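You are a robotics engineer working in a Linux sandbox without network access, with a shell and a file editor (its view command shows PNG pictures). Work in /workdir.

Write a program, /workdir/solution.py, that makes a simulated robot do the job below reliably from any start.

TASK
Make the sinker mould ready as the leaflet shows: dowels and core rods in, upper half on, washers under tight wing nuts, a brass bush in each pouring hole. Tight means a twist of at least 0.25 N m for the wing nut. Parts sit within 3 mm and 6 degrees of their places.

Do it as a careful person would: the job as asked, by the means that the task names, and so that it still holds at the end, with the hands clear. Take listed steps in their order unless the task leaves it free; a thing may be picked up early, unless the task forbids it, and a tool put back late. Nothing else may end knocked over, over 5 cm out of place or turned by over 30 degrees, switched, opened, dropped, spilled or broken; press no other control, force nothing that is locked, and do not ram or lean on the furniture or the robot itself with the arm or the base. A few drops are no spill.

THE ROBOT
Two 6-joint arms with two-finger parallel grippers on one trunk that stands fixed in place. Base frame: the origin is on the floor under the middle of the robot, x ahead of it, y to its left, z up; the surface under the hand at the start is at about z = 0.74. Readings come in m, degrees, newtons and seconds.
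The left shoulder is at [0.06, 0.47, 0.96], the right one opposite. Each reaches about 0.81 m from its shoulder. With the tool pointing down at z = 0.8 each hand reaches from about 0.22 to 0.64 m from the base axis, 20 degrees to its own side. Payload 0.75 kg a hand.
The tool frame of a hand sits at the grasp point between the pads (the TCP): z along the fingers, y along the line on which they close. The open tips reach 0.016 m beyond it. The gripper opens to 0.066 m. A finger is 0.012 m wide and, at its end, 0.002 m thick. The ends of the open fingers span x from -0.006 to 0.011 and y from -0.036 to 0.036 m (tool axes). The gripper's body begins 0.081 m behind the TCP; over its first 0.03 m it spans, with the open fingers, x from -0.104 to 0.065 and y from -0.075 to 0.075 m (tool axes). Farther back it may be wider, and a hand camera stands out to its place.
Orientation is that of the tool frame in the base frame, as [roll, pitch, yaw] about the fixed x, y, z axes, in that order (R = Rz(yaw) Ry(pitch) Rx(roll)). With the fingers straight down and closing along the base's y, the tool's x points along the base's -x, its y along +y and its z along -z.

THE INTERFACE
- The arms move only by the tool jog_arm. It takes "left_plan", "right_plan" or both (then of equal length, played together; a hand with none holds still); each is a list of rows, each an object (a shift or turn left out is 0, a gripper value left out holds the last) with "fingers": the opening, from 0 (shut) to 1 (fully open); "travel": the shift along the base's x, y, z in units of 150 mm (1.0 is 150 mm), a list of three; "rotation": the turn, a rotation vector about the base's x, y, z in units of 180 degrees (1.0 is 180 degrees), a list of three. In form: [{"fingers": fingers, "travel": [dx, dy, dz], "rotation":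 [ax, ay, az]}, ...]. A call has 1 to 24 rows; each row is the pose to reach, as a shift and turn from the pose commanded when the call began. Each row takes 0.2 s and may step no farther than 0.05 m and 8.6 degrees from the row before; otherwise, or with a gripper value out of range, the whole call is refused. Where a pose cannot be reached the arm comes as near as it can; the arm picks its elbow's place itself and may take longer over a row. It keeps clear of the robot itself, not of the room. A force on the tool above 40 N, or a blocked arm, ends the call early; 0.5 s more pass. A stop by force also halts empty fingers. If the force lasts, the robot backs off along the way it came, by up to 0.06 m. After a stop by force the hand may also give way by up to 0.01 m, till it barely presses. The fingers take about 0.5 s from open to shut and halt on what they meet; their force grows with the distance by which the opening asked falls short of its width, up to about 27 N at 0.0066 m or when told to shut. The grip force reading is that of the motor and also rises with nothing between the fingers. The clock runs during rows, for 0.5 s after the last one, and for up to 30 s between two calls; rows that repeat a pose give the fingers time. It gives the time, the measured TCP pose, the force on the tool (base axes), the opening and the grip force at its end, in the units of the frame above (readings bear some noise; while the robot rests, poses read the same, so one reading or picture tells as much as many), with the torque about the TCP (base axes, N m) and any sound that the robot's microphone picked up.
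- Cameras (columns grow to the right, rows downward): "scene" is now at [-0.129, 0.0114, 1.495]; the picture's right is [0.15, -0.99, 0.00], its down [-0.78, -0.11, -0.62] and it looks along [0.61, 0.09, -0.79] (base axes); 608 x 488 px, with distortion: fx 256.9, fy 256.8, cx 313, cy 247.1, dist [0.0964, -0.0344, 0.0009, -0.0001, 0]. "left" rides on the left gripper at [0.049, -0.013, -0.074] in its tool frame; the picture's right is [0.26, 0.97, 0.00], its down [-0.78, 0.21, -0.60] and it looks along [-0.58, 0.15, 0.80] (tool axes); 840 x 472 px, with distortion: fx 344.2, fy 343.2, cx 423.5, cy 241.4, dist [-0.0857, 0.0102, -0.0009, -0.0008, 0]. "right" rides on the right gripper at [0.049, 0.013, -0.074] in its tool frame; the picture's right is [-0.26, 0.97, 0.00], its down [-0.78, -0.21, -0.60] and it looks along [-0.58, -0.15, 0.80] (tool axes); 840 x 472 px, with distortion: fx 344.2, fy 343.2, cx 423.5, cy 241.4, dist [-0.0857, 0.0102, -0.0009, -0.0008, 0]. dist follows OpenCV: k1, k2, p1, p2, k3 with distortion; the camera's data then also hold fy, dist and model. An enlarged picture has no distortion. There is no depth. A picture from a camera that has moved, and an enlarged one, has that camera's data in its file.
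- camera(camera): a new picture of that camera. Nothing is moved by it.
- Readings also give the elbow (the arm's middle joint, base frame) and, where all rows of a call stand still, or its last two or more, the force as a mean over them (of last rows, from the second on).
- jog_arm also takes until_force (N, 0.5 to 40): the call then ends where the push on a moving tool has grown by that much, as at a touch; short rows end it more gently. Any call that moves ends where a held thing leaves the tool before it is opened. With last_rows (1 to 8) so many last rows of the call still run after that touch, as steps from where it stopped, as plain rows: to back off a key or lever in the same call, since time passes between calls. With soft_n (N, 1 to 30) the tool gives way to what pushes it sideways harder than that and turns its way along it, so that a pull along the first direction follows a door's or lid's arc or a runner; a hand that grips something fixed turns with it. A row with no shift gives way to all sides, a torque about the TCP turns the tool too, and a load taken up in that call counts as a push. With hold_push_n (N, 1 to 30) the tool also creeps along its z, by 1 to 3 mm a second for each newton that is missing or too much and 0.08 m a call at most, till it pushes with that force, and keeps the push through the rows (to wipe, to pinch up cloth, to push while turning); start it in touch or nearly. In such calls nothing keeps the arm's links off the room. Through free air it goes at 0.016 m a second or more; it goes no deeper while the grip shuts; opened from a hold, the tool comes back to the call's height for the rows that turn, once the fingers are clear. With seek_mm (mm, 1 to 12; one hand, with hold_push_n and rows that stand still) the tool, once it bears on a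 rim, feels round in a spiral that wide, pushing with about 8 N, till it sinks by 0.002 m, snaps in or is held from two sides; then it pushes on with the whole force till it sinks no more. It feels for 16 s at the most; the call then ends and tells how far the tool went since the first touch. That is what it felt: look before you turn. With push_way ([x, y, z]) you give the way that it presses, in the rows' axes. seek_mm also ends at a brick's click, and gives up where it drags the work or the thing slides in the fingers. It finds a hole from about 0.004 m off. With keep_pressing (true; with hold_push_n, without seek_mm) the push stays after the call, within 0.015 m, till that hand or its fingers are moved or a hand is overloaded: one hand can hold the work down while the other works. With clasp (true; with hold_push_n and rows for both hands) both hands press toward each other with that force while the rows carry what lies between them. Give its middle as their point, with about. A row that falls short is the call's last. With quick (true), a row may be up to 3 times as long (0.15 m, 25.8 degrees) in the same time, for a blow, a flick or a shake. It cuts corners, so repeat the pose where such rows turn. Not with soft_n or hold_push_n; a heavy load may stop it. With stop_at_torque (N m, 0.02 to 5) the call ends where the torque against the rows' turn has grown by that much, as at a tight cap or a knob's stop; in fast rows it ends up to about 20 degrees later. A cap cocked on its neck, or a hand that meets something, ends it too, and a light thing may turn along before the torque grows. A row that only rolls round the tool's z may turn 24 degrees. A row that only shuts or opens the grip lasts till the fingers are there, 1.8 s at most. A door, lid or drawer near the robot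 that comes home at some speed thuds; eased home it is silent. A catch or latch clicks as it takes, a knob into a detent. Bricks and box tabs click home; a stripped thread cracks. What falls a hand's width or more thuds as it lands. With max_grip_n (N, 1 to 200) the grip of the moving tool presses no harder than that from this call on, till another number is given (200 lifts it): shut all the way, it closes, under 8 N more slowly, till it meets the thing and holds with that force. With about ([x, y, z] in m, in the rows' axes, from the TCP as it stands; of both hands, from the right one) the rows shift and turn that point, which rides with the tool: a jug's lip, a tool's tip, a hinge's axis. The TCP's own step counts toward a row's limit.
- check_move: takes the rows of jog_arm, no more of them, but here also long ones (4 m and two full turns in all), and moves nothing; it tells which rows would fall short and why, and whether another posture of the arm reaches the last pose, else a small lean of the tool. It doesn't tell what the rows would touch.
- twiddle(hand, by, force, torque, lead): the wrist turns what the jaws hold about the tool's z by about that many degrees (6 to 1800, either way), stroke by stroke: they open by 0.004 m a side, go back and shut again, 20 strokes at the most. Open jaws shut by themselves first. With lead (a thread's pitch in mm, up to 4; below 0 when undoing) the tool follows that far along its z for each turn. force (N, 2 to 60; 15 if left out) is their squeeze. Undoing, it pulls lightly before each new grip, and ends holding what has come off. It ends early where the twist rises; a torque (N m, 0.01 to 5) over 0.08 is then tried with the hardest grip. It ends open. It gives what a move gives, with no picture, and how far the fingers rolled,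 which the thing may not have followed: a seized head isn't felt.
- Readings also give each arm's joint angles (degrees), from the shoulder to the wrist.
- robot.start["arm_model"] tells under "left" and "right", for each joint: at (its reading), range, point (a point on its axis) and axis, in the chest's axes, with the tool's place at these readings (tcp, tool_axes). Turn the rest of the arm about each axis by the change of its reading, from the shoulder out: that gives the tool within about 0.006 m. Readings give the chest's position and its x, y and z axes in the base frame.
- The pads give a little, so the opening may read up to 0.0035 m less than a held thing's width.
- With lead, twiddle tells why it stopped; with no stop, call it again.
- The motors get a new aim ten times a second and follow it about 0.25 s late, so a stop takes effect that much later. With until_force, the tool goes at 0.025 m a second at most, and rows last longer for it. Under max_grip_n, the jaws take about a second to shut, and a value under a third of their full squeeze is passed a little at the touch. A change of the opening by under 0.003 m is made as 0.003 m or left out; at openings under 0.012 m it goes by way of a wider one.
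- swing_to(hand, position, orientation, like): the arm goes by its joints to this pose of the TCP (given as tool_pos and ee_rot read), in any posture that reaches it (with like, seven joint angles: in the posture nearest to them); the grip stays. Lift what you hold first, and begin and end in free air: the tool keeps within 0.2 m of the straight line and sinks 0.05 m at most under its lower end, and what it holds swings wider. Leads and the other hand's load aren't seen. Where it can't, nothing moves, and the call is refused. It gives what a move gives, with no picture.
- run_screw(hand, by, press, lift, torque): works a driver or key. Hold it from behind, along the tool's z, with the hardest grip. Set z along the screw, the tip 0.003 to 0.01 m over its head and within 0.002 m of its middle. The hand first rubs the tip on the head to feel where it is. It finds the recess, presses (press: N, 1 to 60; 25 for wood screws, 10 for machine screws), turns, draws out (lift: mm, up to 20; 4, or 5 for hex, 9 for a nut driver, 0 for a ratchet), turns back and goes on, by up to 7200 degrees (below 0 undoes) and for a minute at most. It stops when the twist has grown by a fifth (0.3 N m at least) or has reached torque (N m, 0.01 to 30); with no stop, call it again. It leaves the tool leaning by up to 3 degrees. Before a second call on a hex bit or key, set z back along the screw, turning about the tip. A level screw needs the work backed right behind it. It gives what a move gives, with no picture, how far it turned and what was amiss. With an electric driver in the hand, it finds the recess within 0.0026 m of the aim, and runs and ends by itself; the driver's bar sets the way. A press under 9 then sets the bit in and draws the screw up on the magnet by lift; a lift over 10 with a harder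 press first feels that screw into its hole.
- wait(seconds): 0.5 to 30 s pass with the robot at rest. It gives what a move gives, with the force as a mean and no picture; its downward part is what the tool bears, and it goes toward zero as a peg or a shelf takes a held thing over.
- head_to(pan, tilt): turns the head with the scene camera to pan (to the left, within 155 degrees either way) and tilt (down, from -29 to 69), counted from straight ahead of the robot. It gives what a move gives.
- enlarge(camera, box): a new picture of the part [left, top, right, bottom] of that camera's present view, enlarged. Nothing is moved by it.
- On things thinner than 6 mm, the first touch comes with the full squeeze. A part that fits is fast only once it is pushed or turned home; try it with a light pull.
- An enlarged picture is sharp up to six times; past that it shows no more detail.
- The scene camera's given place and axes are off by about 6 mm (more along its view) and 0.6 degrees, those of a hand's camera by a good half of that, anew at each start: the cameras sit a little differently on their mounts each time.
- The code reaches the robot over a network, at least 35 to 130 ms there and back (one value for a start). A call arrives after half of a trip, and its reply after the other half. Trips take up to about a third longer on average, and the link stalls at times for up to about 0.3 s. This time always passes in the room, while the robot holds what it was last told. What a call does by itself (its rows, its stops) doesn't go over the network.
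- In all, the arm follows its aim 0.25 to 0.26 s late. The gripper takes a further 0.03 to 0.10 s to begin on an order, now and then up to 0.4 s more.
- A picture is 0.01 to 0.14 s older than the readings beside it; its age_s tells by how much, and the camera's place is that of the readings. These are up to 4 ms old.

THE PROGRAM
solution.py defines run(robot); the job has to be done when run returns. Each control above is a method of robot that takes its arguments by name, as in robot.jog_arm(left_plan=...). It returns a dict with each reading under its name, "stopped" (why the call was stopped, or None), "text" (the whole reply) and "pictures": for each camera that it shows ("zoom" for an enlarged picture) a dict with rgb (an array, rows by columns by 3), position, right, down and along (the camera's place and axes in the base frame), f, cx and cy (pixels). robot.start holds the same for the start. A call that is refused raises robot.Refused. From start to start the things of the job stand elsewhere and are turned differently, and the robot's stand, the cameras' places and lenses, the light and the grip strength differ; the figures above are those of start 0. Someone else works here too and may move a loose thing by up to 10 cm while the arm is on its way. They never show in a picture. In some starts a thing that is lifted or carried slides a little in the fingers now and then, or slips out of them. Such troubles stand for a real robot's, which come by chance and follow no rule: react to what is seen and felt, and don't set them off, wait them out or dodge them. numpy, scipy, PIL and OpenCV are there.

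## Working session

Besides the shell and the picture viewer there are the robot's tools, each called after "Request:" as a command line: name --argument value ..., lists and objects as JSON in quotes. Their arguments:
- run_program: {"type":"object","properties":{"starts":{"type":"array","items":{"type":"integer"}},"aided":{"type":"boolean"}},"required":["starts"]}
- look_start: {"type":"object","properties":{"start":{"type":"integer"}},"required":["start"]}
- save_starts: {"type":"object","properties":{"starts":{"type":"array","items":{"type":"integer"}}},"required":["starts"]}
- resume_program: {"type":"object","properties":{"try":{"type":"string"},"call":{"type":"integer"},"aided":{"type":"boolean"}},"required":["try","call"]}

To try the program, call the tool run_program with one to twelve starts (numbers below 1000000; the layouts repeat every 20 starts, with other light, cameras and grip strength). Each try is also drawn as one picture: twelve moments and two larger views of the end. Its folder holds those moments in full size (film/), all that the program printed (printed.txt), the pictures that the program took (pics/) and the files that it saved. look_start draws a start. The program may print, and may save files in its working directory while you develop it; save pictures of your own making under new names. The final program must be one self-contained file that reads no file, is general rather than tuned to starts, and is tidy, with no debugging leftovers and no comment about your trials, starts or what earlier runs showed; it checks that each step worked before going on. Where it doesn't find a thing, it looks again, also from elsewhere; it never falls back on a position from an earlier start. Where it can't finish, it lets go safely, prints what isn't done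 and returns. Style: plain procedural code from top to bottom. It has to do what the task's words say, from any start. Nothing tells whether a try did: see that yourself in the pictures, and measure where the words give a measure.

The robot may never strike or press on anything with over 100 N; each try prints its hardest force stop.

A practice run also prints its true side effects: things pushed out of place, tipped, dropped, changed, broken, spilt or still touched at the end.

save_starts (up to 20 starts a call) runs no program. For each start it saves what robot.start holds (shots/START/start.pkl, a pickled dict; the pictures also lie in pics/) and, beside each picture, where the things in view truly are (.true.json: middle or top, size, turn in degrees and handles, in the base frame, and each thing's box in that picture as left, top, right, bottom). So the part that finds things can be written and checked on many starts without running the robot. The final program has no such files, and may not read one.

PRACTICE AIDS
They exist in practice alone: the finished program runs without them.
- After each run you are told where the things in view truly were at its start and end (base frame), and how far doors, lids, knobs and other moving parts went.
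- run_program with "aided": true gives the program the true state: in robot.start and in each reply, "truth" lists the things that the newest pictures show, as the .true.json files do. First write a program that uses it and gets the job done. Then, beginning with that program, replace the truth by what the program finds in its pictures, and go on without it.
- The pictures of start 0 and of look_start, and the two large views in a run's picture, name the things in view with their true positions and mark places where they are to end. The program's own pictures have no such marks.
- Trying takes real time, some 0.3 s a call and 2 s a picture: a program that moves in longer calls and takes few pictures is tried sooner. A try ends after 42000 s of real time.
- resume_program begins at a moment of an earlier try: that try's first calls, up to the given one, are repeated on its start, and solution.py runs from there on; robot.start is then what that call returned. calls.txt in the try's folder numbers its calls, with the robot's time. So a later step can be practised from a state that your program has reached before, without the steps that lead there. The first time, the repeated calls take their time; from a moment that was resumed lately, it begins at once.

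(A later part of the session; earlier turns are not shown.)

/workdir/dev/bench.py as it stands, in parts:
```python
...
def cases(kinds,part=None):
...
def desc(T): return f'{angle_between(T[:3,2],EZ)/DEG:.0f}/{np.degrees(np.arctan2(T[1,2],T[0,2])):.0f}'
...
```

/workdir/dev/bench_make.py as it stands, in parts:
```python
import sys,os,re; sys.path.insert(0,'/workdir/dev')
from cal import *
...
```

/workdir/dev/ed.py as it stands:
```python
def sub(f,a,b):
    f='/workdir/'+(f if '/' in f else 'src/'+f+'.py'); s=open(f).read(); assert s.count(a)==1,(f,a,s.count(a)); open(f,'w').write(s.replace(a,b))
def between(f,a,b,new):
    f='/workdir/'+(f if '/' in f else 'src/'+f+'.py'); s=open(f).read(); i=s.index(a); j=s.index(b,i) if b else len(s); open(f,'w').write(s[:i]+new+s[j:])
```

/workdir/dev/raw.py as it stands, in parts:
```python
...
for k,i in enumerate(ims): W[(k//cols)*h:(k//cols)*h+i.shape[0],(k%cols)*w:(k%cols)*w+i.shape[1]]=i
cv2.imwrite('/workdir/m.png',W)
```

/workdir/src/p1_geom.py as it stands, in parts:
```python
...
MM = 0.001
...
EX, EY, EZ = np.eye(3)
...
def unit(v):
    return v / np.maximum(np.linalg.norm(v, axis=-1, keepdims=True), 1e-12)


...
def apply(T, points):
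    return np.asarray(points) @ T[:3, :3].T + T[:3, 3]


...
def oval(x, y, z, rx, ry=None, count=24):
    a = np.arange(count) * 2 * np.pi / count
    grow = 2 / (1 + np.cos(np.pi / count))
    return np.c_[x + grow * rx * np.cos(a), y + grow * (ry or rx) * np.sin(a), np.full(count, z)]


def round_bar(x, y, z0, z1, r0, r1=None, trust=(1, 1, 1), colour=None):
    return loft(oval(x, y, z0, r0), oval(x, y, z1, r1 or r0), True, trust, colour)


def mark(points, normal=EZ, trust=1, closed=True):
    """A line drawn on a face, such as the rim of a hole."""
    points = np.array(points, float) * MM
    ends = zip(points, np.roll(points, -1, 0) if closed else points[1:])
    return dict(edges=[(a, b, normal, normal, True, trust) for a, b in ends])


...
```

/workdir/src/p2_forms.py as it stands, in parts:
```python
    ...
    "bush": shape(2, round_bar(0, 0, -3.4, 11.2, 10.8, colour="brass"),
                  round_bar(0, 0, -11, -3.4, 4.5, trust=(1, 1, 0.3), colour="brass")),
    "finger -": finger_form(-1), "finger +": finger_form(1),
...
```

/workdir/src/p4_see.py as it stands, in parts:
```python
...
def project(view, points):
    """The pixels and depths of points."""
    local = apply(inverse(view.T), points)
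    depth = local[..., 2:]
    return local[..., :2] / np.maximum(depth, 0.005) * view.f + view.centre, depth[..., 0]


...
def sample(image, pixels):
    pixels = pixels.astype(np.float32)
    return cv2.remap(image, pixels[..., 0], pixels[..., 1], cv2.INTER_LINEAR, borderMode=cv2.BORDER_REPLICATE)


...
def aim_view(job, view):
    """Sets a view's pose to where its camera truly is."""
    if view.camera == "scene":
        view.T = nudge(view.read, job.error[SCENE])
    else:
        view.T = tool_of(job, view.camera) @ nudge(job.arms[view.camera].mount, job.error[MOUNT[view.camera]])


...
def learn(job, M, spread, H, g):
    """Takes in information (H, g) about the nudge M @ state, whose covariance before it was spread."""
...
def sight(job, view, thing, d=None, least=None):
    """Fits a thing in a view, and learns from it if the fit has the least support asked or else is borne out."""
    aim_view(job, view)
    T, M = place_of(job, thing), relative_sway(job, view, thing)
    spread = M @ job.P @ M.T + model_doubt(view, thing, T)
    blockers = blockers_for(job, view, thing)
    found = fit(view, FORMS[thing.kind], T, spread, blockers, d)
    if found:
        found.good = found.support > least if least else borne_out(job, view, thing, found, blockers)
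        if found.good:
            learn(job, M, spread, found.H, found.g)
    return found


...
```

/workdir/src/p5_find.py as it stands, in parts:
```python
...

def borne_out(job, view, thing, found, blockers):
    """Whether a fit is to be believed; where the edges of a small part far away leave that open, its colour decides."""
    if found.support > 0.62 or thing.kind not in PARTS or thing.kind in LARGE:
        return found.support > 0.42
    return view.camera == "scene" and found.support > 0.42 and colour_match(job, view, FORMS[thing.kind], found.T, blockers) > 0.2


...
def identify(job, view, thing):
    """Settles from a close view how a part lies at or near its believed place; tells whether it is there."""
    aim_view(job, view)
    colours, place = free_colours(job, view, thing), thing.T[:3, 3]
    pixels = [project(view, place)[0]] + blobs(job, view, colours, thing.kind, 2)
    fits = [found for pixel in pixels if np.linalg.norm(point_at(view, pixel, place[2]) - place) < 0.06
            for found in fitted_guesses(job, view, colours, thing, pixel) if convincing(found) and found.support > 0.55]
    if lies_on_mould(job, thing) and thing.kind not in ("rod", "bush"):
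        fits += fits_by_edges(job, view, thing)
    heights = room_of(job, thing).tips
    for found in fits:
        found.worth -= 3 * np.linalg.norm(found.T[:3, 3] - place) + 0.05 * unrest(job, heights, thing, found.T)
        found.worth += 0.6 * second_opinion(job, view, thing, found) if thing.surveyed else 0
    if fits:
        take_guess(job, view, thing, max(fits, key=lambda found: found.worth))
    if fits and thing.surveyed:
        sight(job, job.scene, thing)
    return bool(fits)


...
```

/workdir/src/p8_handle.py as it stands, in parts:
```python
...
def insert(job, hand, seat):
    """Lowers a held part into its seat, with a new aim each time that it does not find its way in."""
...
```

```bash
cd /workdir && cat dev/bench.py dev/bench.sh; cat /tmp/bush.txt | tail -70; cat dev/mk.sh; cat dev/e6.py
```

```text
import sys,glob,json,re,os; sys.path.insert(0,'/workdir')
import solution as S
from solution import *
def pic(f):
    p=json.load(open(f)); p['rgb']=cv2.imread(f[:-4]+'png')[...,::-1].copy(); return p
def cases(kinds,part=None):
    for i,f in enumerate(sorted(glob.glob('/workdir/bench/*/k*.pkl'))):
        if part is not None and i%2!=part: continue
        j=S._U(open(f,'rb')).load(); th=j.things[j.case[2]]
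        if th.kind not in kinds: continue
        job=load(None,f); th=job.things[job.case[2]]; v=make_view(pic(job.case[0]),job.case[1]); L=int(f.split('/')[-2])%20
        tr=[t for t in json.load(open(f'/workdir/shots/{L}/pics/000_scene.true.json'))['things'] if NAMES.get(t['name'])==th.kind]
        t=min(tr,key=lambda t:np.linalg.norm(t['centre']-th.T[:3,3])) if tr else None
        yield f[15:-4],job,th,v,t
def desc(T): return f'{angle_between(T[:3,2],EZ)/DEG:.0f}/{np.degrees(np.arctan2(T[1,2],T[0,2])):.0f}'
if __name__=='__main__':
  fg=S.fitted_guesses; got=[]
  def fitted_guesses(*a): r=fg(*a); got.extend(r); return r
  S.fitted_guesses=fitted_guesses
  for name,job,th,v,t in cases(sys.argv[1].split(','),int(sys.argv[2])):
    got.clear(); ok=identify(job,v,th); c=sorted([f for f in got if convincing(f) and f.support>.55 and np.linalg.norm(f.T[:3,3]-th.T[:3,3])<.015],key=lambda f:-f.worth)
    if not c: print(name,th.kind,'NONE'); continue
    alt=next((f for f in c if angle_between(f.T[:3,2],c[0].T[:3,2])>30*DEG),None)
    tilt=angle_between(th.T[:3,2],EZ)/DEG
    print(name,th.kind,'BAD' if t and abs(tilt-t['tilt'])>20 else 'ok',desc(th.T),t and (t['tilt'],t['yaw'],round(float(1e3*(th.T[2,3]-t["centre"][2])),1)),f's{c[0].support:.2f} m{c[0].match:.2f}',f'| {desc(alt.T)} s{alt.support:.2f} margin {c[0].worth-alt.worth:.2f}' if alt else '',flush=True)
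cd /workdir; (python3 dev/bench.py $1 0 > /tmp/a.txt 2>&1 & python3 dev/bench.py $1 1 > /tmp/b.txt 2>&1; wait); cat /tmp/a.txt /tmp/b.txt | sort > /tmp/$1.txt
101/k6 bush ok 90/-89 (90, -179.0, 0.2) s0.78 m0.84 | 44/-134 s0.62 margin 0.35
101/k9 bush ok 4/-10 (0, 145.0, 0.9) s0.79 m0.82 | 173/-176 s0.70 margin 0.21
102/k11 bush ok 92/-177 (90, -88.0, -0.9) s0.80 m0.92 | 58/-176 s0.56 margin 0.42
102/k13 bush ok 5/24 (0, -67.0, 0.5) s0.79 m0.80 | 80/-153 s0.64 margin 0.28
102/k14 bush ok 2/174 (0, -90.0, 0.5) s0.82 m0.81 | 173/10 s0.74 margin 0.11
102/k15 bush ok 178/-50 (180, -56.0, 0.2) s0.80 m0.70 | 1/-123 s0.81 margin 0.19
102/k6 bush BAD 172/-173 (0, 7.0, 1.6) s0.74 m0.85 | 7/-6 s0.78 margin 0.09
103/k10 bush ok 2/-154 (0, -97.0, 1.0) s0.77 m0.81 | 172/-147 s0.68 margin 0.16
103/k11 bush ok 7/125 (0, -97.0, 1.1) s0.78 m0.79 | 173/-64 s0.69 margin 0.12
103/k6 bush ok 6/-54 (0, -92.0, -0.1) s0.78 m0.89 | 175/-145 s0.69 margin 0.19
104/k10 bush ok 6/-34 (0, 63.0, 0.5) s0.82 m0.87 | 173/-162 s0.72 margin 0.16
104/k11 bush ok 6/-31 (0, -85.0, 1.2) s0.81 m0.86 | 175/-175 s0.68 margin 0.19
104/k13 bush ok 91/96 (90, 6.0, 0.9) s0.82 m0.85 | 13/-171 s0.56 margin 0.83
104/k14 bush ok 91/93 (90, -177.0, 0.5) s0.82 m0.87 
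104/k15 bush ok 2/-177 (0, 146.0, 0.7) s0.78 m0.70 | 161/12 s0.75 margin 0.09
105/k10 bush ok 6/-51 (0, -90.0, 0.4) s0.81 m0.87 | 174/171 s0.72 margin 0.18
105/k12 bush ok 6/-38 (0, -90.0, 0.8) s0.80 m0.89 | 175/176 s0.69 margin 0.19
105/k13 bush ok 6/-29 (0, -90.0, 1.0) s0.82 m0.88 | 174/-126 s0.71 margin 0.20
105/k14 bush ok 7/-2 (0, -108.0, -0.3) s0.78 m0.92 | 172/-164 s0.75 margin 0.06
105/k15 bush ok 91/167 (90, -103.0, 0.1) s0.79 m0.86 | 7/176 s0.56 margin 0.82
106/k10 bush ok 6/15 (0, 167.0, 0.7) s0.82 m0.87 | 174/-168 s0.75 margin 0.14
106/k11 bush ok 6/-23 (0, -90.0, 1.0) s0.81 m0.90 | 175/-155 s0.72 margin 0.16
106/k12 bush ok 5/-31 (0, 27.0, -0.6) s0.79 m0.82 | 172/-167 s0.75 margin 0.14
106/k13 bush ok 88/11 (90, -79.0, 1.1) s0.79 m0.87 | 84/-173 s0.59 margin 0.36
106/k15 bush ok 91/173 (90, 83.0, 0.6) s0.80 m0.86 | 4/-140 s0.56 margin 0.71
107/k12 bush ok 6/-20 (0, -90.0, 2.4) s0.81 m0.89 | 175/-173 s0.70 margin 0.22
107/k13 bush ok 7/-48 (0, -90.0, 2.5) s0.82 m0.90 | 176/-144 s0.69 margin 0.18
107/k14 bush ok 7/-45 (0, -90.0, 2.1) s0.80 m0.88 | 174/-134 s0.69 margin 0.18
107/k15 bush ok 1/44 (0, -165.0, 1.2) s0.84 m0.81 | 164/17 s0.73 margin 0.29
107/k9 bush ok 2/-11 (0, -159.0, 1.5) s0.81 m0.86 | 173/179 s0.70 margin 0.32
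108/k13 bush ok 5/-169 (0, 134.0, 0.0) s0.85 m0.88 | 173/-35 s0.68 margin 0.19
108/k6 bush ok 6/-50 (0, 93.0, -0.9) s0.80 m0.87 | 172/-173 s0.72 margin 0.01
108/k7 bush ok 7/-48 (0, -90.0, 0.5) s0.78 m0.79 | 173/175 s0.69 margin 0.20
108/k8 bush ok 2/-31 (0, -90.0, 0.9) s0.79 m0.77 | 174/178 s0.71 margin 0.15
108/k9 bush ok 5/-12 (0, 82.0, 0.4) s0.80 m0.84 | 173/-179 s0.73 margin 0.23
109/k10 bush ok 1/10 (0, -48.0, 0.4) s0.78 m0.78 | 174/156 s0.67 margin 0.26
109/k11 bush ok 7/-48 (0, -88.0, 0.6) s0.78 m0.77 | 173/142 s0.70 margin 0.18
109/k12 bush ok 1/22 (0, 78.0, 0.6) s0.82 m0.80 | 94/19 s0.58 margin 0.35
109/k15 bush ok 7/-6 (0, 6.0, 0.3) s0.80 m0.83 | 173/-171 s0.69 margin 0.19
109/k9 bush ok 4/-23 (0, 100.0, -0.3) s0.79 m0.78 | 173/174 s0.69 margin 0.33
110/k10 bush ok 6/4 (0, -90.0, 1.3) s0.80 m0.88 | 174/-148 s0.70 margin 0.19
110/k11 bush ok 6/-48 (0, -90.0, 1.1) s0.82 m0.89 | 176/-148 s0.69 margin 0.22
110/k12 bush ok 6/-10 (0, -90.0, 1.7) s0.81 m0.89 | 172/113 s0.70 margin 0.23
110/k14 bush ok 87/90 (90, 180.0, 0.6) s0.81 m0.87 | 38/111 s0.57 margin 0.74
110/k15 bush ok 89/90 (90, -180.0, 0.8) s0.83 m0.89 | 10/-120 s0.56 margin 0.74
111/k13 bush ok 179/-100 (180, -14.0, 0.0) s0.78 m0.84 | 1/-164 s0.82 margin 0.23
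111/k14 bush ok 5/-8 (0, 5.0, 0.5) s0.80 m0.80 | 31/-160 s0.73 margin 0.34
111/k6 bush ok 110/-93 (110, 158.0, 0.4) s0.78 m0.86 | 54/-136 s0.71 margin 0.18
111/k7 bush ok 91/-175 (90, 95.0, -0.2) s0.81 m0.92 | 41/172 s0.57 margin 0.49
111/k8 bush ok 6/-32 (0, -90.0, 1.5) s0.81 m0.87 | 173/113 s0.73 margin 0.18
112/k11 bush ok 5/-26 (0, 148.0, 0.9) s0.81 m0.76 | 172/-180 s0.71 margin 0.25
112/k14 bush ok 6/-59 (0, -90.0, 1.2) s0.81 m0.81 | 173/101 s0.72 margin 0.18
112/k15 bush ok 88/1 (90, -89.0, 0.6) s0.80 m0.88 | 11/11 s0.70 margin 0.48
112/k6 bush ok 6/-25 (0, -175.0, 1.3) s0.81 m0.88 | 178/-14 s0.77 margin 0.12
112/k7 bush ok 6/-48 (0, -172.0, 1.4) s0.81 m0.86 | 172/117 s0.72 margin 0.16
113/k11 bush ok 179/-57 (180, -21.0, 0.8) s0.81 m0.78 | 1/-160 s0.82 margin 0.20
113/k12 bush ok 88/0 (90, 91.0, 0.9) s0.81 m0.86 | 90/-179 s0.71 margin 0.19
113/k13 bush ok 6/34 (0, -88.0, 1.1) s0.79 m0.73 | 175/34 s0.74 margin 0.11
113/k14 bush ok 6/-30 (0, -88.0, 1.7) s0.80 m0.86 | 172/102 s0.72 margin 0.20
113/k15 bush ok 6/-11 (0, 168.0, 0.4) s0.81 m0.80 | 173/178 s0.75 margin 0.20
114/k10 bush ok 5/-12 (0, 58.0, -0.2) s0.79 m0.85 | 174/166 s0.72 margin 0.09
114/k11 bush ok 6/-35 (0, -90.0, 0.9) s0.80 m0.89 | 172/-132 s0.71 margin 0.19
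114/k12 bush ok 6/-24 (0, -90.0, 0.8) s0.79 m0.87 | 174/161 s0.70 margin 0.17
114/k13 bush ok 86/91 (90, 0.0, 0.3) s0.76 m0.83 | 102/-86 s0.57 margin 0.54
114/k6 bush ok 2/131 (0, 143.0, 0.6) s0.80 m0.71 | 172/-162 s0.70 margin 0.12
115/k10 bush ok 6/-43 (0, -179.0, 0.8) s0.78 m0.80 | 173/163 s0.67 margin 0.15
115/k12 bush ok 2/3 (0, 139.0, -0.3) s0.83 m0.83 | 30/-172 s0.65 margin 0.38
115/k13 bush ok 5/-82 (0, -91.0, 0.1) s0.81 m0.87 | 175/-10 s0.71 margin 0.13
115/k14 bush ok 89/-1 (90, 88.0, 0.0) s0.77 m0.85 | 50/-6 s0.64 margin 0.36
115/k9 bush ok 5/32 (0, -3.0, 1.0) s0.79 m0.80 | 173/-159 s0.69 margin 0.15
cd /workdir; if [ "$1" = e0 ]; then cat src/p[1-9]_*.py dev/aid.py > solution.py; else cat src/p[1-9]_*.py dev/aid.py dev/trace.py dev/$1.py dev/logwrap.py > solution.py; fi; python3 dev/undef.py
MOST_IDLE=4
```

```bash
cd /workdir && cat > /tmp/v.py <<'E'
import sys; sys.path.insert(0,'/workdir/dev')
from bench import *
want=sys.argv[1:]
tiles=[]
for name,job,th,v,t in cases(['bush']):
    if name not in want: continue
    identify(job,v,th)
    aim_view(job,v); c=project(v,th.T[:3,3])[0].astype(int)
    im=cv2.imread(job.case[0][:-4]+'png')
    im=cv2.copyMakeBorder(im,120,120,120,120,0)[c[1]+20:c[1]+220,c[0]+20:c[0]+220]
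    im=cv2.resize(im,None,fx=2,fy=2,interpolation=cv2.INTER_CUBIC); cv2.putText(im,name,(5,20),0,.7,(255,255,255),2)
    tiles.append(im)
while len(tiles)%4: tiles.append(tiles[0]*0)
cv2.imwrite('/workdir/m.png',np.vstack([np.hstack(tiles[i:i+4]) for i in range(0,len(tiles),4)]))
E
bash dev/mk.sh e0; python3 /tmp/v.py 102/k6 108/k6 105/k14 102/k15 111/k13 113/k11 114/k10 104/k15
```

```text
(no output)
```

View /workdir/m.png

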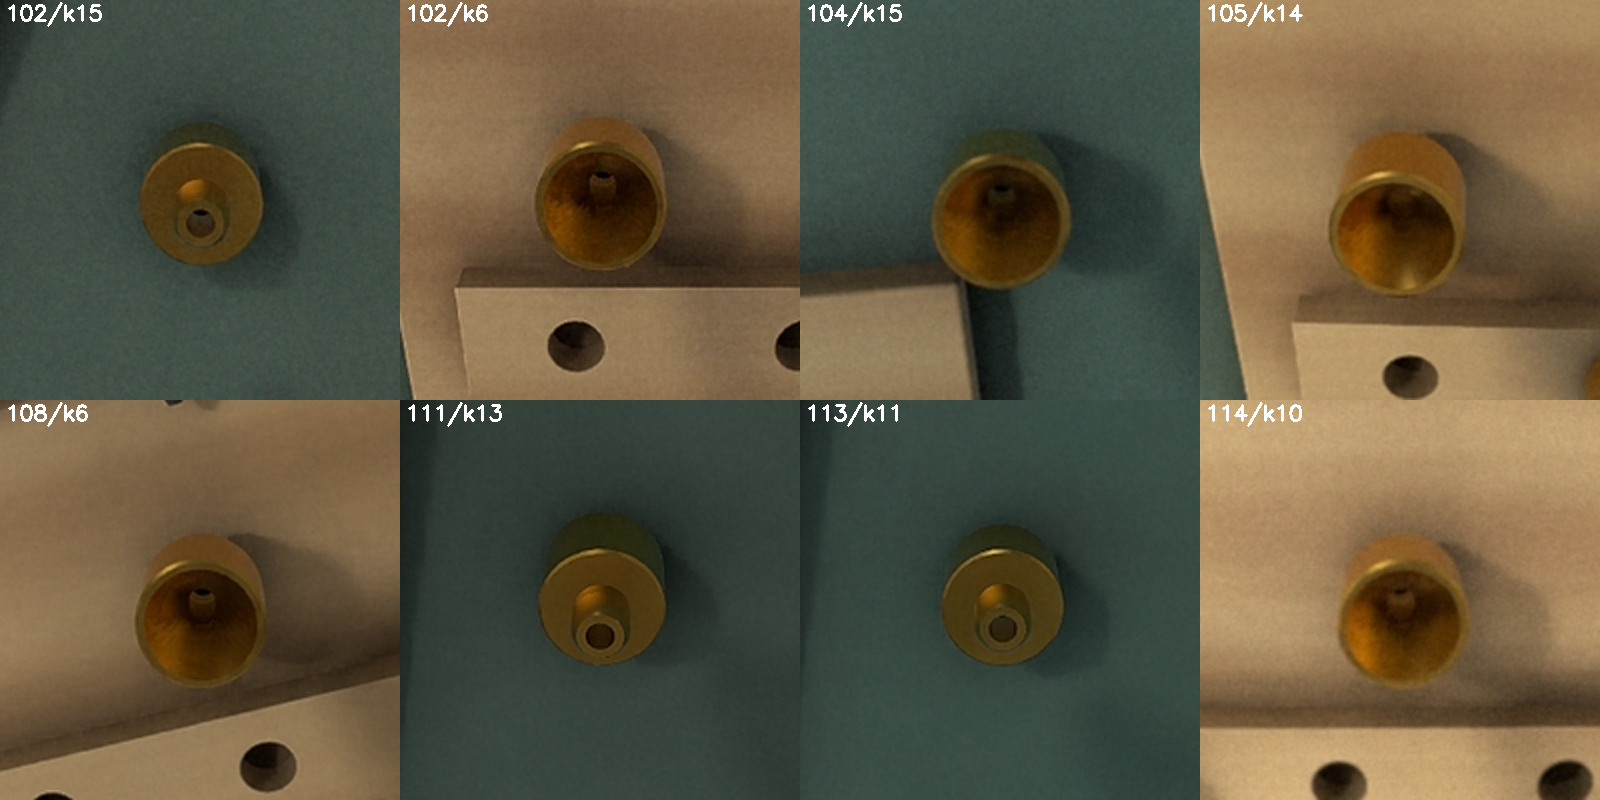

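```bash
cd /workdir && cp /tmp/bush.txt /tmp/bush0.txt && python3 - <<'E'
import sys; sys.path.insert(0,'dev')
from ed import *
sub('p2_forms','''                  round_bar(0, 0, -11, -3.4, 4.5, trust=(1, 1, 0.3), colour="brass")),''','''                  round_bar(0, 0, -11, -3.4, 4.5, trust=(1, 1, 0.3), colour="brass"),
                  mark(oval(0, 0, 11.2, 9.5), EZ), mark(oval(0, 0, -11, 2.5), -EZ)),''')
E
bash dev/mk.sh e0; time bash dev/bench.sh bush; cat /tmp/bush.txt | awk '{print $NF, $0}' | sort -n | head -40
```

```text
m0.83 114/k13 bush ok 86/91 (90, 0.0, 0.2) s0.76 m0.83 
m0.84 101/k11 bush ok 88/92 (90, 2.0, -0.1) s0.80 m0.84 
m0.85 100/k11 bush ok 88/91 (90, -179.0, 0.1) s0.81 m0.85 
m0.85 104/k13 bush ok 90/96 (90, 6.0, 0.8) s0.82 m0.85 
m0.85 105/k15 bush ok 90/167 (90, -103.0, 0.1) s0.79 m0.85 
m0.85 106/k15 bush ok 90/173 (90, 83.0, 0.5) s0.80 m0.85 
m0.87 104/k14 bush ok 90/93 (90, -177.0, 0.3) s0.82 m0.87 
m0.87 110/k14 bush ok 87/90 (90, 180.0, 0.6) s0.81 m0.87 
m0.89 110/k15 bush ok 89/90 (90, -180.0, 0.7) s0.83 m0.89 
0.09 104/k15 bush ok 1/-165 (0, 146.0, 1.0) s0.75 m0.69 | 158/14 s0.74 margin 0.09
0.11 109/k12 bush ok 0/133 (0, 78.0, 1.1) s0.74 m0.80 | 164/12 s0.70 margin 0.11
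0.11 114/k12 bush ok 1/29 (0, -90.0, 1.5) s0.71 m0.85 | 172/-151 s0.65 margin 0.11
0.13 102/k6 bush ok 0/-98 (0, 7.0, 1.1) s0.78 m0.85 | 172/160 s0.72 margin 0.13
0.13 114/k10 bush ok 1/30 (0, 58.0, 0.6) s0.77 m0.85 | 173/167 s0.71 margin 0.13
0.14 103/k11 bush ok 2/-95 (0, -97.0, 1.2) s0.75 m0.79 | 172/-63 s0.66 margin 0.14
0.14 105/k10 bush ok 1/136 (0, -90.0, 1.3) s0.75 m0.84 | 174/176 s0.68 margin 0.14
0.14 114/k11 bush ok 2/7 (0, -90.0, 1.3) s0.72 m0.85 | 172/-149 s0.66 margin 0.14
0.15 100/k13 bush ok 1/179 (0, -61.0, 1.1) s0.82 m0.78 | 172/-156 s0.68 margin 0.15
0.15 101/k13 bush ok 3/-12 (0, -90.0, 1.2) s0.73 m0.84 | 171/-151 s0.67 margin 0.15
0.15 104/k10 bush ok 1/-132 (0, 63.0, 1.1) s0.75 m0.86 | 173/136 s0.69 margin 0.15
0.15 106/k12 bush ok 0/38 (0, 27.0, 0.8) s0.84 m0.82 | 174/-171 s0.70 margin 0.15
0.15 112/k6 bush ok 1/159 (0, -175.0, 1.5) s0.78 m0.87 | 174/105 s0.70 margin 0.15
0.16 105/k12 bush ok 1/35 (0, -90.0, 1.3) s0.73 m0.86 | 174/170 s0.67 margin 0.16
0.16 106/k10 bush ok 1/-117 (0, 167.0, 1.4) s0.78 m0.86 | 173/-167 s0.71 margin 0.16
0.17 107/k12 bush ok 1/91 (0, -90.0, 2.7) s0.77 m0.88 | 173/-155 s0.69 margin 0.17
0.17 110/k10 bush ok 0/135 (0, -90.0, 1.9) s0.78 m0.87 | 171/-151 s0.68 margin 0.17
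0.17 112/k14 bush ok 1/162 (0, -90.0, 1.5) s0.73 m0.80 | 172/95 s0.65 margin 0.17
0.18 103/k10 bush ok 2/-136 (0, -97.0, 1.4) s0.75 m0.79 | 170/-158 s0.64 margin 0.18
0.18 105/k13 bush ok 1/116 (0, -90.0, 1.4) s0.75 m0.87 | 174/-166 s0.66 margin 0.18
0.18 107/k14 bush ok 1/19 (0, -90.0, 3.3) s0.75 m0.85 | 172/-150 s0.66 margin 0.18
0.18 109/k9 bush ok 0/141 (0, 100.0, 0.3) s0.77 m0.77 | 158/-5 s0.72 margin 0.18
0.18 112/k7 bush ok 1/-176 (0, -172.0, 1.6) s0.78 m0.86 | 172/119 s0.67 margin 0.18
0.18 113/k13 bush ok 0/46 (0, -88.0, 1.6) s0.81 m0.73 | 165/-0 s0.70 margin 0.18
0.18 115/k10 bush ok 0/-125 (0, -179.0, 1.5) s0.80 m0.80 | 174/145 s0.69 margin 0.18
0.19 107/k15 bush ok 1/42 (0, -165.0, 1.3) s0.74 m0.80 | 164/17 s0.74 margin 0.19
0.19 109/k10 bush ok 1/-98 (0, -48.0, 1.0) s0.77 m0.78 | 173/145 s0.65 margin 0.19
0.19 111/k8 bush ok 4/-25 (0, -90.0, 1.6) s0.75 m0.86 | 172/104 s0.67 margin 0.19
0.19 113/k14 bush ok 1/-15 (0, -88.0, 1.8) s0.76 m0.84 | 172/100 s0.67 margin 0.19
0.20 107/k9 bush ok 1/-4 (0, -159.0, 2.1) s0.77 m0.86 | 173/156 s0.66 margin 0.20
0.20 108/k6 bush ok 0/35 (0, 93.0, 0.8) s0.81 m0.87 | 172/167 s0.68 margin 0.20
real	2m15.104s
user	4m15.308s
sys	0m5.585s
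```

```bash
cd /workdir && cat > /tmp/v2.py <<'E'
import sys; sys.path.insert(0,'/workdir/dev')
from bench import *
for name,job,th,v,t in cases(['bush'],int(sys.argv[1])):
    if t and 20<t['tilt']<160: continue
    identify(job,v,th)
    aim_view(job,v); up=th.T[2,2]>0; z=11.2 if up else -3.4
    prof=[np.median(sample(v.smooth,project(v,apply(th.T,oval(0,0,z,r)*MM))[0][None])[0,:,1]) for r in (7,8,8.5,9,9.25,9.5,9.75,10,10.25,10.5,10.75,11,11.25)]
    print(name,int(up),np.round(prof/np.max(prof[7:10]),2),int(np.max(prof[7:10])),flush=True)
E
(python3 /tmp/v2.py 0 > /tmp/a.txt & python3 /tmp/v2.py 1 > /tmp/b.txt; wait); cat /tmp/a.txt /tmp/b.txt | sort -k2,2 -k4,4n | awk 'NR<=10 || NR>55'
```

```text
113/k11 0 [0.92 0.94 0.95 0.96 0.96 0.96 0.96 0.98 1.   0.99 0.96 0.96 0.97] 62
102/k15 0 [0.94 0.97 0.98 0.98 0.98 0.98 0.98 0.98 1.   0.99 0.99 1.01 1.  ] 60
111/k13 0 [0.96 0.98 0.99 0.99 0.99 1.   1.   1.   1.   0.99 0.98 0.96 0.94] 58
107/k14 1 [0.45 0.42 0.46 0.57 0.7  0.77 0.84 0.89 0.94 1.   1.11 1.2  1.29] 96
110/k11 1 [0.46 0.43 0.43 0.5  0.66 0.79 0.87 0.9  0.93 1.   1.17 1.23 1.29] 81
107/k12 1 [0.44 0.44 0.43 0.55 0.66 0.75 0.8  0.85 0.9  1.   1.07 1.11 1.13] 95
112/k14 1 [0.42 0.44 0.45 0.51 0.65 0.79 0.87 0.92 0.93 1.   1.1  1.22 1.32] 60
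105/k13 1 [0.45 0.45 0.45 0.52 0.65 0.79 0.85 0.89 0.93 1.   1.05 1.13 1.21] 100
113/k14 1 [0.47 0.45 0.44 0.5  0.63 0.79 0.89 0.92 0.95 1.   1.11 1.3  1.38] 65
106/k11 1 [0.49 0.46 0.48 0.55 0.64 0.76 0.85 0.89 0.93 1.   1.14 1.31 1.43] 89
103/k11 1 [0.57 0.59 0.62 0.69 0.78 0.87 0.93 0.97 1.   0.96 0.93 0.87 0.83] 73
104/k15 1 [0.62 0.59 0.61 0.68 0.75 0.83 0.91 0.96 1.   0.99 0.98 0.92 0.82] 66
109/k10 1 [0.56 0.59 0.6  0.66 0.74 0.81 0.87 0.9  0.95 1.   1.04 1.02 1.01] 61
108/k9 1 [0.56 0.6  0.63 0.66 0.72 0.82 0.87 0.92 0.95 1.   1.03 1.05 1.05] 64
```

```bash
cd /workdir && python3 - <<'E'
import sys; sys.path.insert(0,'dev')
from ed import *
sub('p2_forms','mark(oval(0, 0, 11.2, 9.5), EZ)','mark(oval(0, 0, 11.2, 9.35), EZ)')
sub('p5_find','''def borne_out(job''','''def wrong_way_up(view, thing, T):
    """Whether a close view of a bush's end belies it: the funnel is darker than its rim, and the shoulder is not."""
    facing = unit(view.T[:3, 3] - T[:3, 3]) @ T[:3, 2]
    if thing.kind != "bush" or thing.hand or view.camera == "scene" or abs(facing) < 0.7:
        return False
    rings = np.array([oval(0, 0, 11.2 if facing > 0 else -3.4, radius) for radius in (8, 10.2)]) * MM
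    inside, rim = np.median(sample(view.smooth, project(view, apply(T, rings))[0])[..., 1], 1)
    return (inside < 0.8 * rim) != (facing > 0)


def borne_out(job''')
sub('p5_find','''        found.worth += 0.6 * second_opinion''','''        found.worth -= 0.3 * wrong_way_up(view, thing, found.T)
        found.worth += 0.6 * second_opinion''')
sub('p4_see','''        if found.good:
            learn(''','''        found.good &= not wrong_way_up(view, thing, found.T)
        if found.good:
            learn(''')
E
bash dev/mk.sh e0; time bash dev/bench.sh bush; cat /tmp/bush.txt | awk '{print $NF, $0}' | sort -n | grep margin | head -12; grep -c ok /tmp/bush.txt; grep -v ok /tmp/bush.txt
```

```text
0.28 111/k6 bush ok 109/-94 (110, 158.0, 0.3) s0.78 m0.84 | 53/-138 s0.62 margin 0.28
0.28 113/k12 bush ok 88/0 (90, 91.0, 1.1) s0.80 m0.86 | 85/-178 s0.62 margin 0.28
0.28 114/k12 bush ok 1/165 (0, -90.0, 1.6) s0.69 m0.85 | 77/173 s0.65 margin 0.28
0.29 109/k9 bush ok 1/166 (0, 100.0, 0.4) s0.76 m0.77 | 83/19 s0.56 margin 0.29
0.30 104/k10 bush ok 1/-144 (0, 63.0, 1.2) s0.76 m0.86 | 77/-180 s0.61 margin 0.30
0.30 106/k10 bush ok 1/-139 (0, 167.0, 1.4) s0.78 m0.87 | 75/-158 s0.62 margin 0.30
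0.31 100/k13 bush ok 1/-177 (0, -61.0, 1.2) s0.82 m0.77 | 77/-11 s0.61 margin 0.31
0.31 100/k14 bush ok 1/162 (0, -90.0, 1.3) s0.75 m0.87 | 80/-152 s0.58 margin 0.31
0.31 102/k13 bush ok 1/-155 (0, -67.0, 1.0) s0.74 m0.79 | 79/-158 s0.59 margin 0.31
0.31 103/k6 bush ok 2/-179 (0, -92.0, 1.4) s0.76 m0.85 | 33/-162 s0.65 margin 0.31
0.31 107/k13 bush ok 1/139 (0, -90.0, 3.1) s0.74 m0.87 | 32/-178 s0.66 margin 0.31
0.32 101/k13 bush ok 3/-12 (0, -90.0, 1.2) s0.70 m0.85 | 78/166 s0.60 margin 0.32
78
real	3m6.073s
user	5m48.530s
sys	0m7.566s
```

```bash
cd /workdir && bash dev/bench.sh dowel; cat /tmp/dowel.txt;  bash dev/bench.sh nut; cat /tmp/nut.txt
```

```text
100/k0 dowel NONE
100/k4 dowel ok 0/169 (0, 59.0, -0.3) s0.76 m0.54 
101/k2 dowel ok 4/-114 (0, -68.0, -0.6) s0.76 m0.51 
101/k5 dowel ok 1/152 (0, 129.0, -1.6) s0.78 m0.86 | 82/160 s0.64 margin 0.21
102/k1 dowel ok 1/-160 (0, -1.0, -0.4) s0.77 m0.46 
102/k5 dowel ok 2/165 (0, 84.0, -0.6) s0.76 m0.61 
103/k3 dowel ok 102/-4 (90, 90.0, -0.7) s0.72 m0.86 | 90/-178 s0.74 margin 0.07
103/k4 dowel ok 0/85 (0, -62.0, -1.1) s0.81 m0.85 | 82/-22 s0.71 margin 0.44
104/k0 dowel ok 0/84 (0, -80.0, 0.4) s0.82 m0.45 
104/k5 dowel ok 2/166 (0, -107.0, 0.5) s0.80 m0.76 | 103/-8 s0.64 margin 0.25
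105/k1 dowel ok 0/-13 (0, -142.0, 0.5) s0.80 m0.54 | 90/-119 s0.58 margin 0.57
105/k2 dowel ok 1/75 (0, 84.0, 0.3) s0.81 m0.47 
106/k1 dowel ok 0/60 (0, -3.0, 0.4) s0.82 m0.49 | 94/-129 s0.65 margin 0.78
106/k5 dowel ok 3/-171 (0, -79.0, -0.5) s0.80 m0.76 
107/k0 dowel ok 0/65 (0, 67.0, 0.3) s0.81 m0.51 | 89/-121 s0.58 margin 0.70
107/k4 dowel ok 1/97 (0, 33.0, 0.3) s0.78 m0.69 
108/k1 dowel ok 2/121 (0, -137.0, 0.6) s0.81 m0.77 
108/k5 dowel ok 1/153 (0, 70.0, 0.4) s0.76 m0.75 
109/k0 dowel ok 1/86 (0, -174.0, 0.6) s0.82 m0.40 
109/k1 dowel ok 2/95 (0, 27.0, 0.9) s0.80 m0.63 
110/k1 dowel ok 0/-9 (0, -150.0, 0.1) s0.82 m0.42 
110/k5 dowel ok 3/124 (0, -138.0, 0.0) s0.78 m0.63 
111/k1 dowel ok 0/-36 (0, -168.0, -0.1) s0.81 m0.65 
111/k5 dowel ok 3/139 (0, -49.0, -0.2) s0.78 m0.69 
112/k1 dowel ok 0/39 (0, -84.0, 0.6) s0.81 m0.55 
112/k5 dowel ok 4/152 (0, -28.0, 0.2) s0.77 m0.77 
113/k0 dowel ok 2/79 (0, -4.0, 0.2) s0.81 m0.51 
113/k5 dowel ok 1/152 (0, -73.0, -0.5) s0.73 m0.68 
114/k4 dowel ok 1/-36 (0, -9.0, 0.0) s0.79 m0.66 
114/k5 dowel ok 3/132 (0, 94.0, -0.0) s0.77 m0.74 
115/k0 dowel ok 1/-77 (0, -63.0, -0.2) s0.82 m0.51 
115/k4 dowel ok 1/-7 (0, 66.0, -0.0) s0.78 m0.75 
100/k1 nut ok 91/86 None s0.76 m0.91 
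100/k5 nut ok 93/-160 None s0.77 m0.83 
101/k0 nut ok 91/87 None s0.75 m0.90 
101/k4 nut ok 90/-81 None s0.72 m0.87 
102/k0 nut ok 92/156 None s0.75 m0.98 
102/k2 nut ok 92/119 None s0.71 m0.92 
103/k0 nut ok 89/-19 None s0.77 m0.98 
103/k5 nut ok 89/-104 None s0.78 m0.91 
104/k1 nut ok 84/136 None s0.57 m0.86 
104/k2 nut ok 88/23 None s0.76 m0.93 
105/k0 nut ok 89/-94 None s0.76 m0.93 
105/k5 nut ok 89/46 None s0.77 m0.90 
106/k0 nut ok 90/-146 None s0.79 m0.87 | 44/-147 s0.56 margin 1.15
106/k2 nut ok 2/-95 None s0.76 m0.69 | 170/163 s0.75 margin 0.61
107/k1 nut ok 89/-132 None s0.75 m0.90 
107/k2 nut ok 81/19 None s0.76 m0.92 | 110/84 s0.65 margin 0.72
108/k0 nut ok 91/-105 None s0.77 m0.81 
108/k4 nut ok 87/35 None s0.78 m0.87 
109/k4 nut ok 137/145 None s0.80 m0.37 | 83/143 s0.60 margin 0.11
109/k5 nut ok 88/-39 None s0.79 m0.89 
110/k0 nut ok 91/126 None s0.77 m0.93 
110/k2 nut ok 90/-39 None s0.73 m0.87 
111/k0 nut ok 167/-112 None s0.75 m0.62 | 13/103 s0.57 margin 0.06
111/k2 nut ok 90/-179 None s0.77 m0.93 
112/k0 nut ok 89/-135 None s0.77 m0.90 
112/k2 nut ok 88/-110 None s0.75 m0.94 
113/k1 nut ok 91/79 None s0.73 m0.90 
113/k2 nut ok 90/-168 None s0.77 m0.95 
114/k0 nut ok 89/-137 None s0.76 m0.91 
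114/k3 nut ok 90/71 None s0.75 m0.87 
115/k1 nut ok 91/124 None s0.77 m0.86 | 160/155 s0.56 margin 0.81
115/k5 nut ok 85/19 None s0.76 m0.90 
```

```bash
cd /workdir && cat > /tmp/v3.py <<'E'
import sys; sys.path.insert(0,'/workdir/dev')
from bench import *
want=sys.argv[1:]
tiles=[]
fg=S.fitted_guesses; got=[]
def fitted_guesses(*a): r=fg(*a); got.extend(r); return r
S.fitted_guesses=fitted_guesses
for name,job,th,v,t in cases(['dowel','nut']):
    if name not in want: continue
    got.clear(); print(name,identify(job,v,th),t and t['centre'],th.T[:3,3])
    for f in sorted(got,key=lambda f:-f.worth)[:6]: print('  ',desc(f.T),np.round(f.T[:3,3],4),f's{f.support:.2f} m{f.match:.2f} g{f.ground:.2f} w{f.worth:.2f}')
    aim_view(job,v); c=project(v,th.T[:3,3])[0].astype(int)
    im=cv2.imread(job.case[0][:-4]+'png')
    im=cv2.copyMakeBorder(im,120,120,120,120,0)[c[1]+20:c[1]+220,c[0]+20:c[0]+220]
    im=cv2.resize(im,None,fx=2,fy=2,interpolation=cv2.INTER_CUBIC); cv2.putText(im,name,(5,20),0,.7,(255,255,255),2)
    tiles.append(im)
while len(tiles)%4: tiles.append(tiles[0]*0)
cv2.imwrite('/workdir/m.png',np.vstack([np.hstack(tiles[i:i+4]) for i in range(0,len(tiles),4)]))
E
python3 /tmp/v3.py 100/k0 103/k3 111/k0 109/k4
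```

```text
100/k0 False [0.32, -0.318, 0.755] [ 0.32 -0.32  0.75]
   94/-110 [ 0.33 -0.31  0.75] s0.44 m0.58 g0.94 w1.10
   94/-110 [ 0.33 -0.31  0.75] s0.44 m0.58 g0.94 w1.10
   81/68 [ 0.33 -0.31  0.75] s0.44 m0.57 g0.94 w1.09
   83/68 [ 0.33 -0.31  0.75] s0.42 m0.56 g0.94 w1.07
103/k3 True [0.666, -0.29, 0.745] [ 0.67 -0.29  0.74]
   100/-2 [ 0.67 -0.29  0.74] s0.72 m0.86 g0.90 w1.85
   90/-178 [ 0.67 -0.29  0.74] s0.74 m0.71 g0.88 w1.78
   90/-178 [ 0.67 -0.29  0.74] s0.73 m0.71 g0.88 w1.76
   99/-1 [ 0.67 -0.29  0.74] s0.70 m0.87 g0.87 w1.76
   6/60 [ 0.65 -0.28  0.76] s0.60 m0.48 g0.93 w1.63
   19/136 [ 0.65 -0.28  0.77] s0.47 m0.81 g0.96 w1.09
109/k4 True None [ 0.31 -0.24  0.75]
   137/145 [ 0.31 -0.24  0.75] s0.80 m0.37 g0.85 w1.86
   137/145 [ 0.31 -0.24  0.75] s0.79 m0.36 g0.85 w1.85
   140/145 [ 0.31 -0.24  0.75] s0.72 m0.36 g0.82 w1.79
   83/143 [ 0.31 -0.24  0.75] s0.60 m0.38 g0.84 w1.75
   143/145 [ 0.32 -0.24  0.75] s0.66 m0.36 g0.81 w1.74
   84/143 [ 0.31 -0.24  0.75] s0.59 m0.38 g0.84 w1.73
111/k0 True None [ 0.37 -0.37  0.75]
   167/-107 [ 0.37 -0.38  0.74] s0.75 m0.62 g0.77 w1.68
   167/-105 [ 0.37 -0.38  0.74] s0.74 m0.61 g0.77 w1.68
   167/-105 [ 0.37 -0.38  0.74] s0.73 m0.62 g0.77 w1.67
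   167/-107 [ 0.37 -0.38  0.74] s0.75 m0.62 g0.77 w1.65
   13/103 [ 0.37 -0.37  0.75] s0.57 m0.56 g0.84 w1.62
   18/108 [ 0.37 -0.37  0.76] s0.56 m0.53 g0.84 w1.48
```

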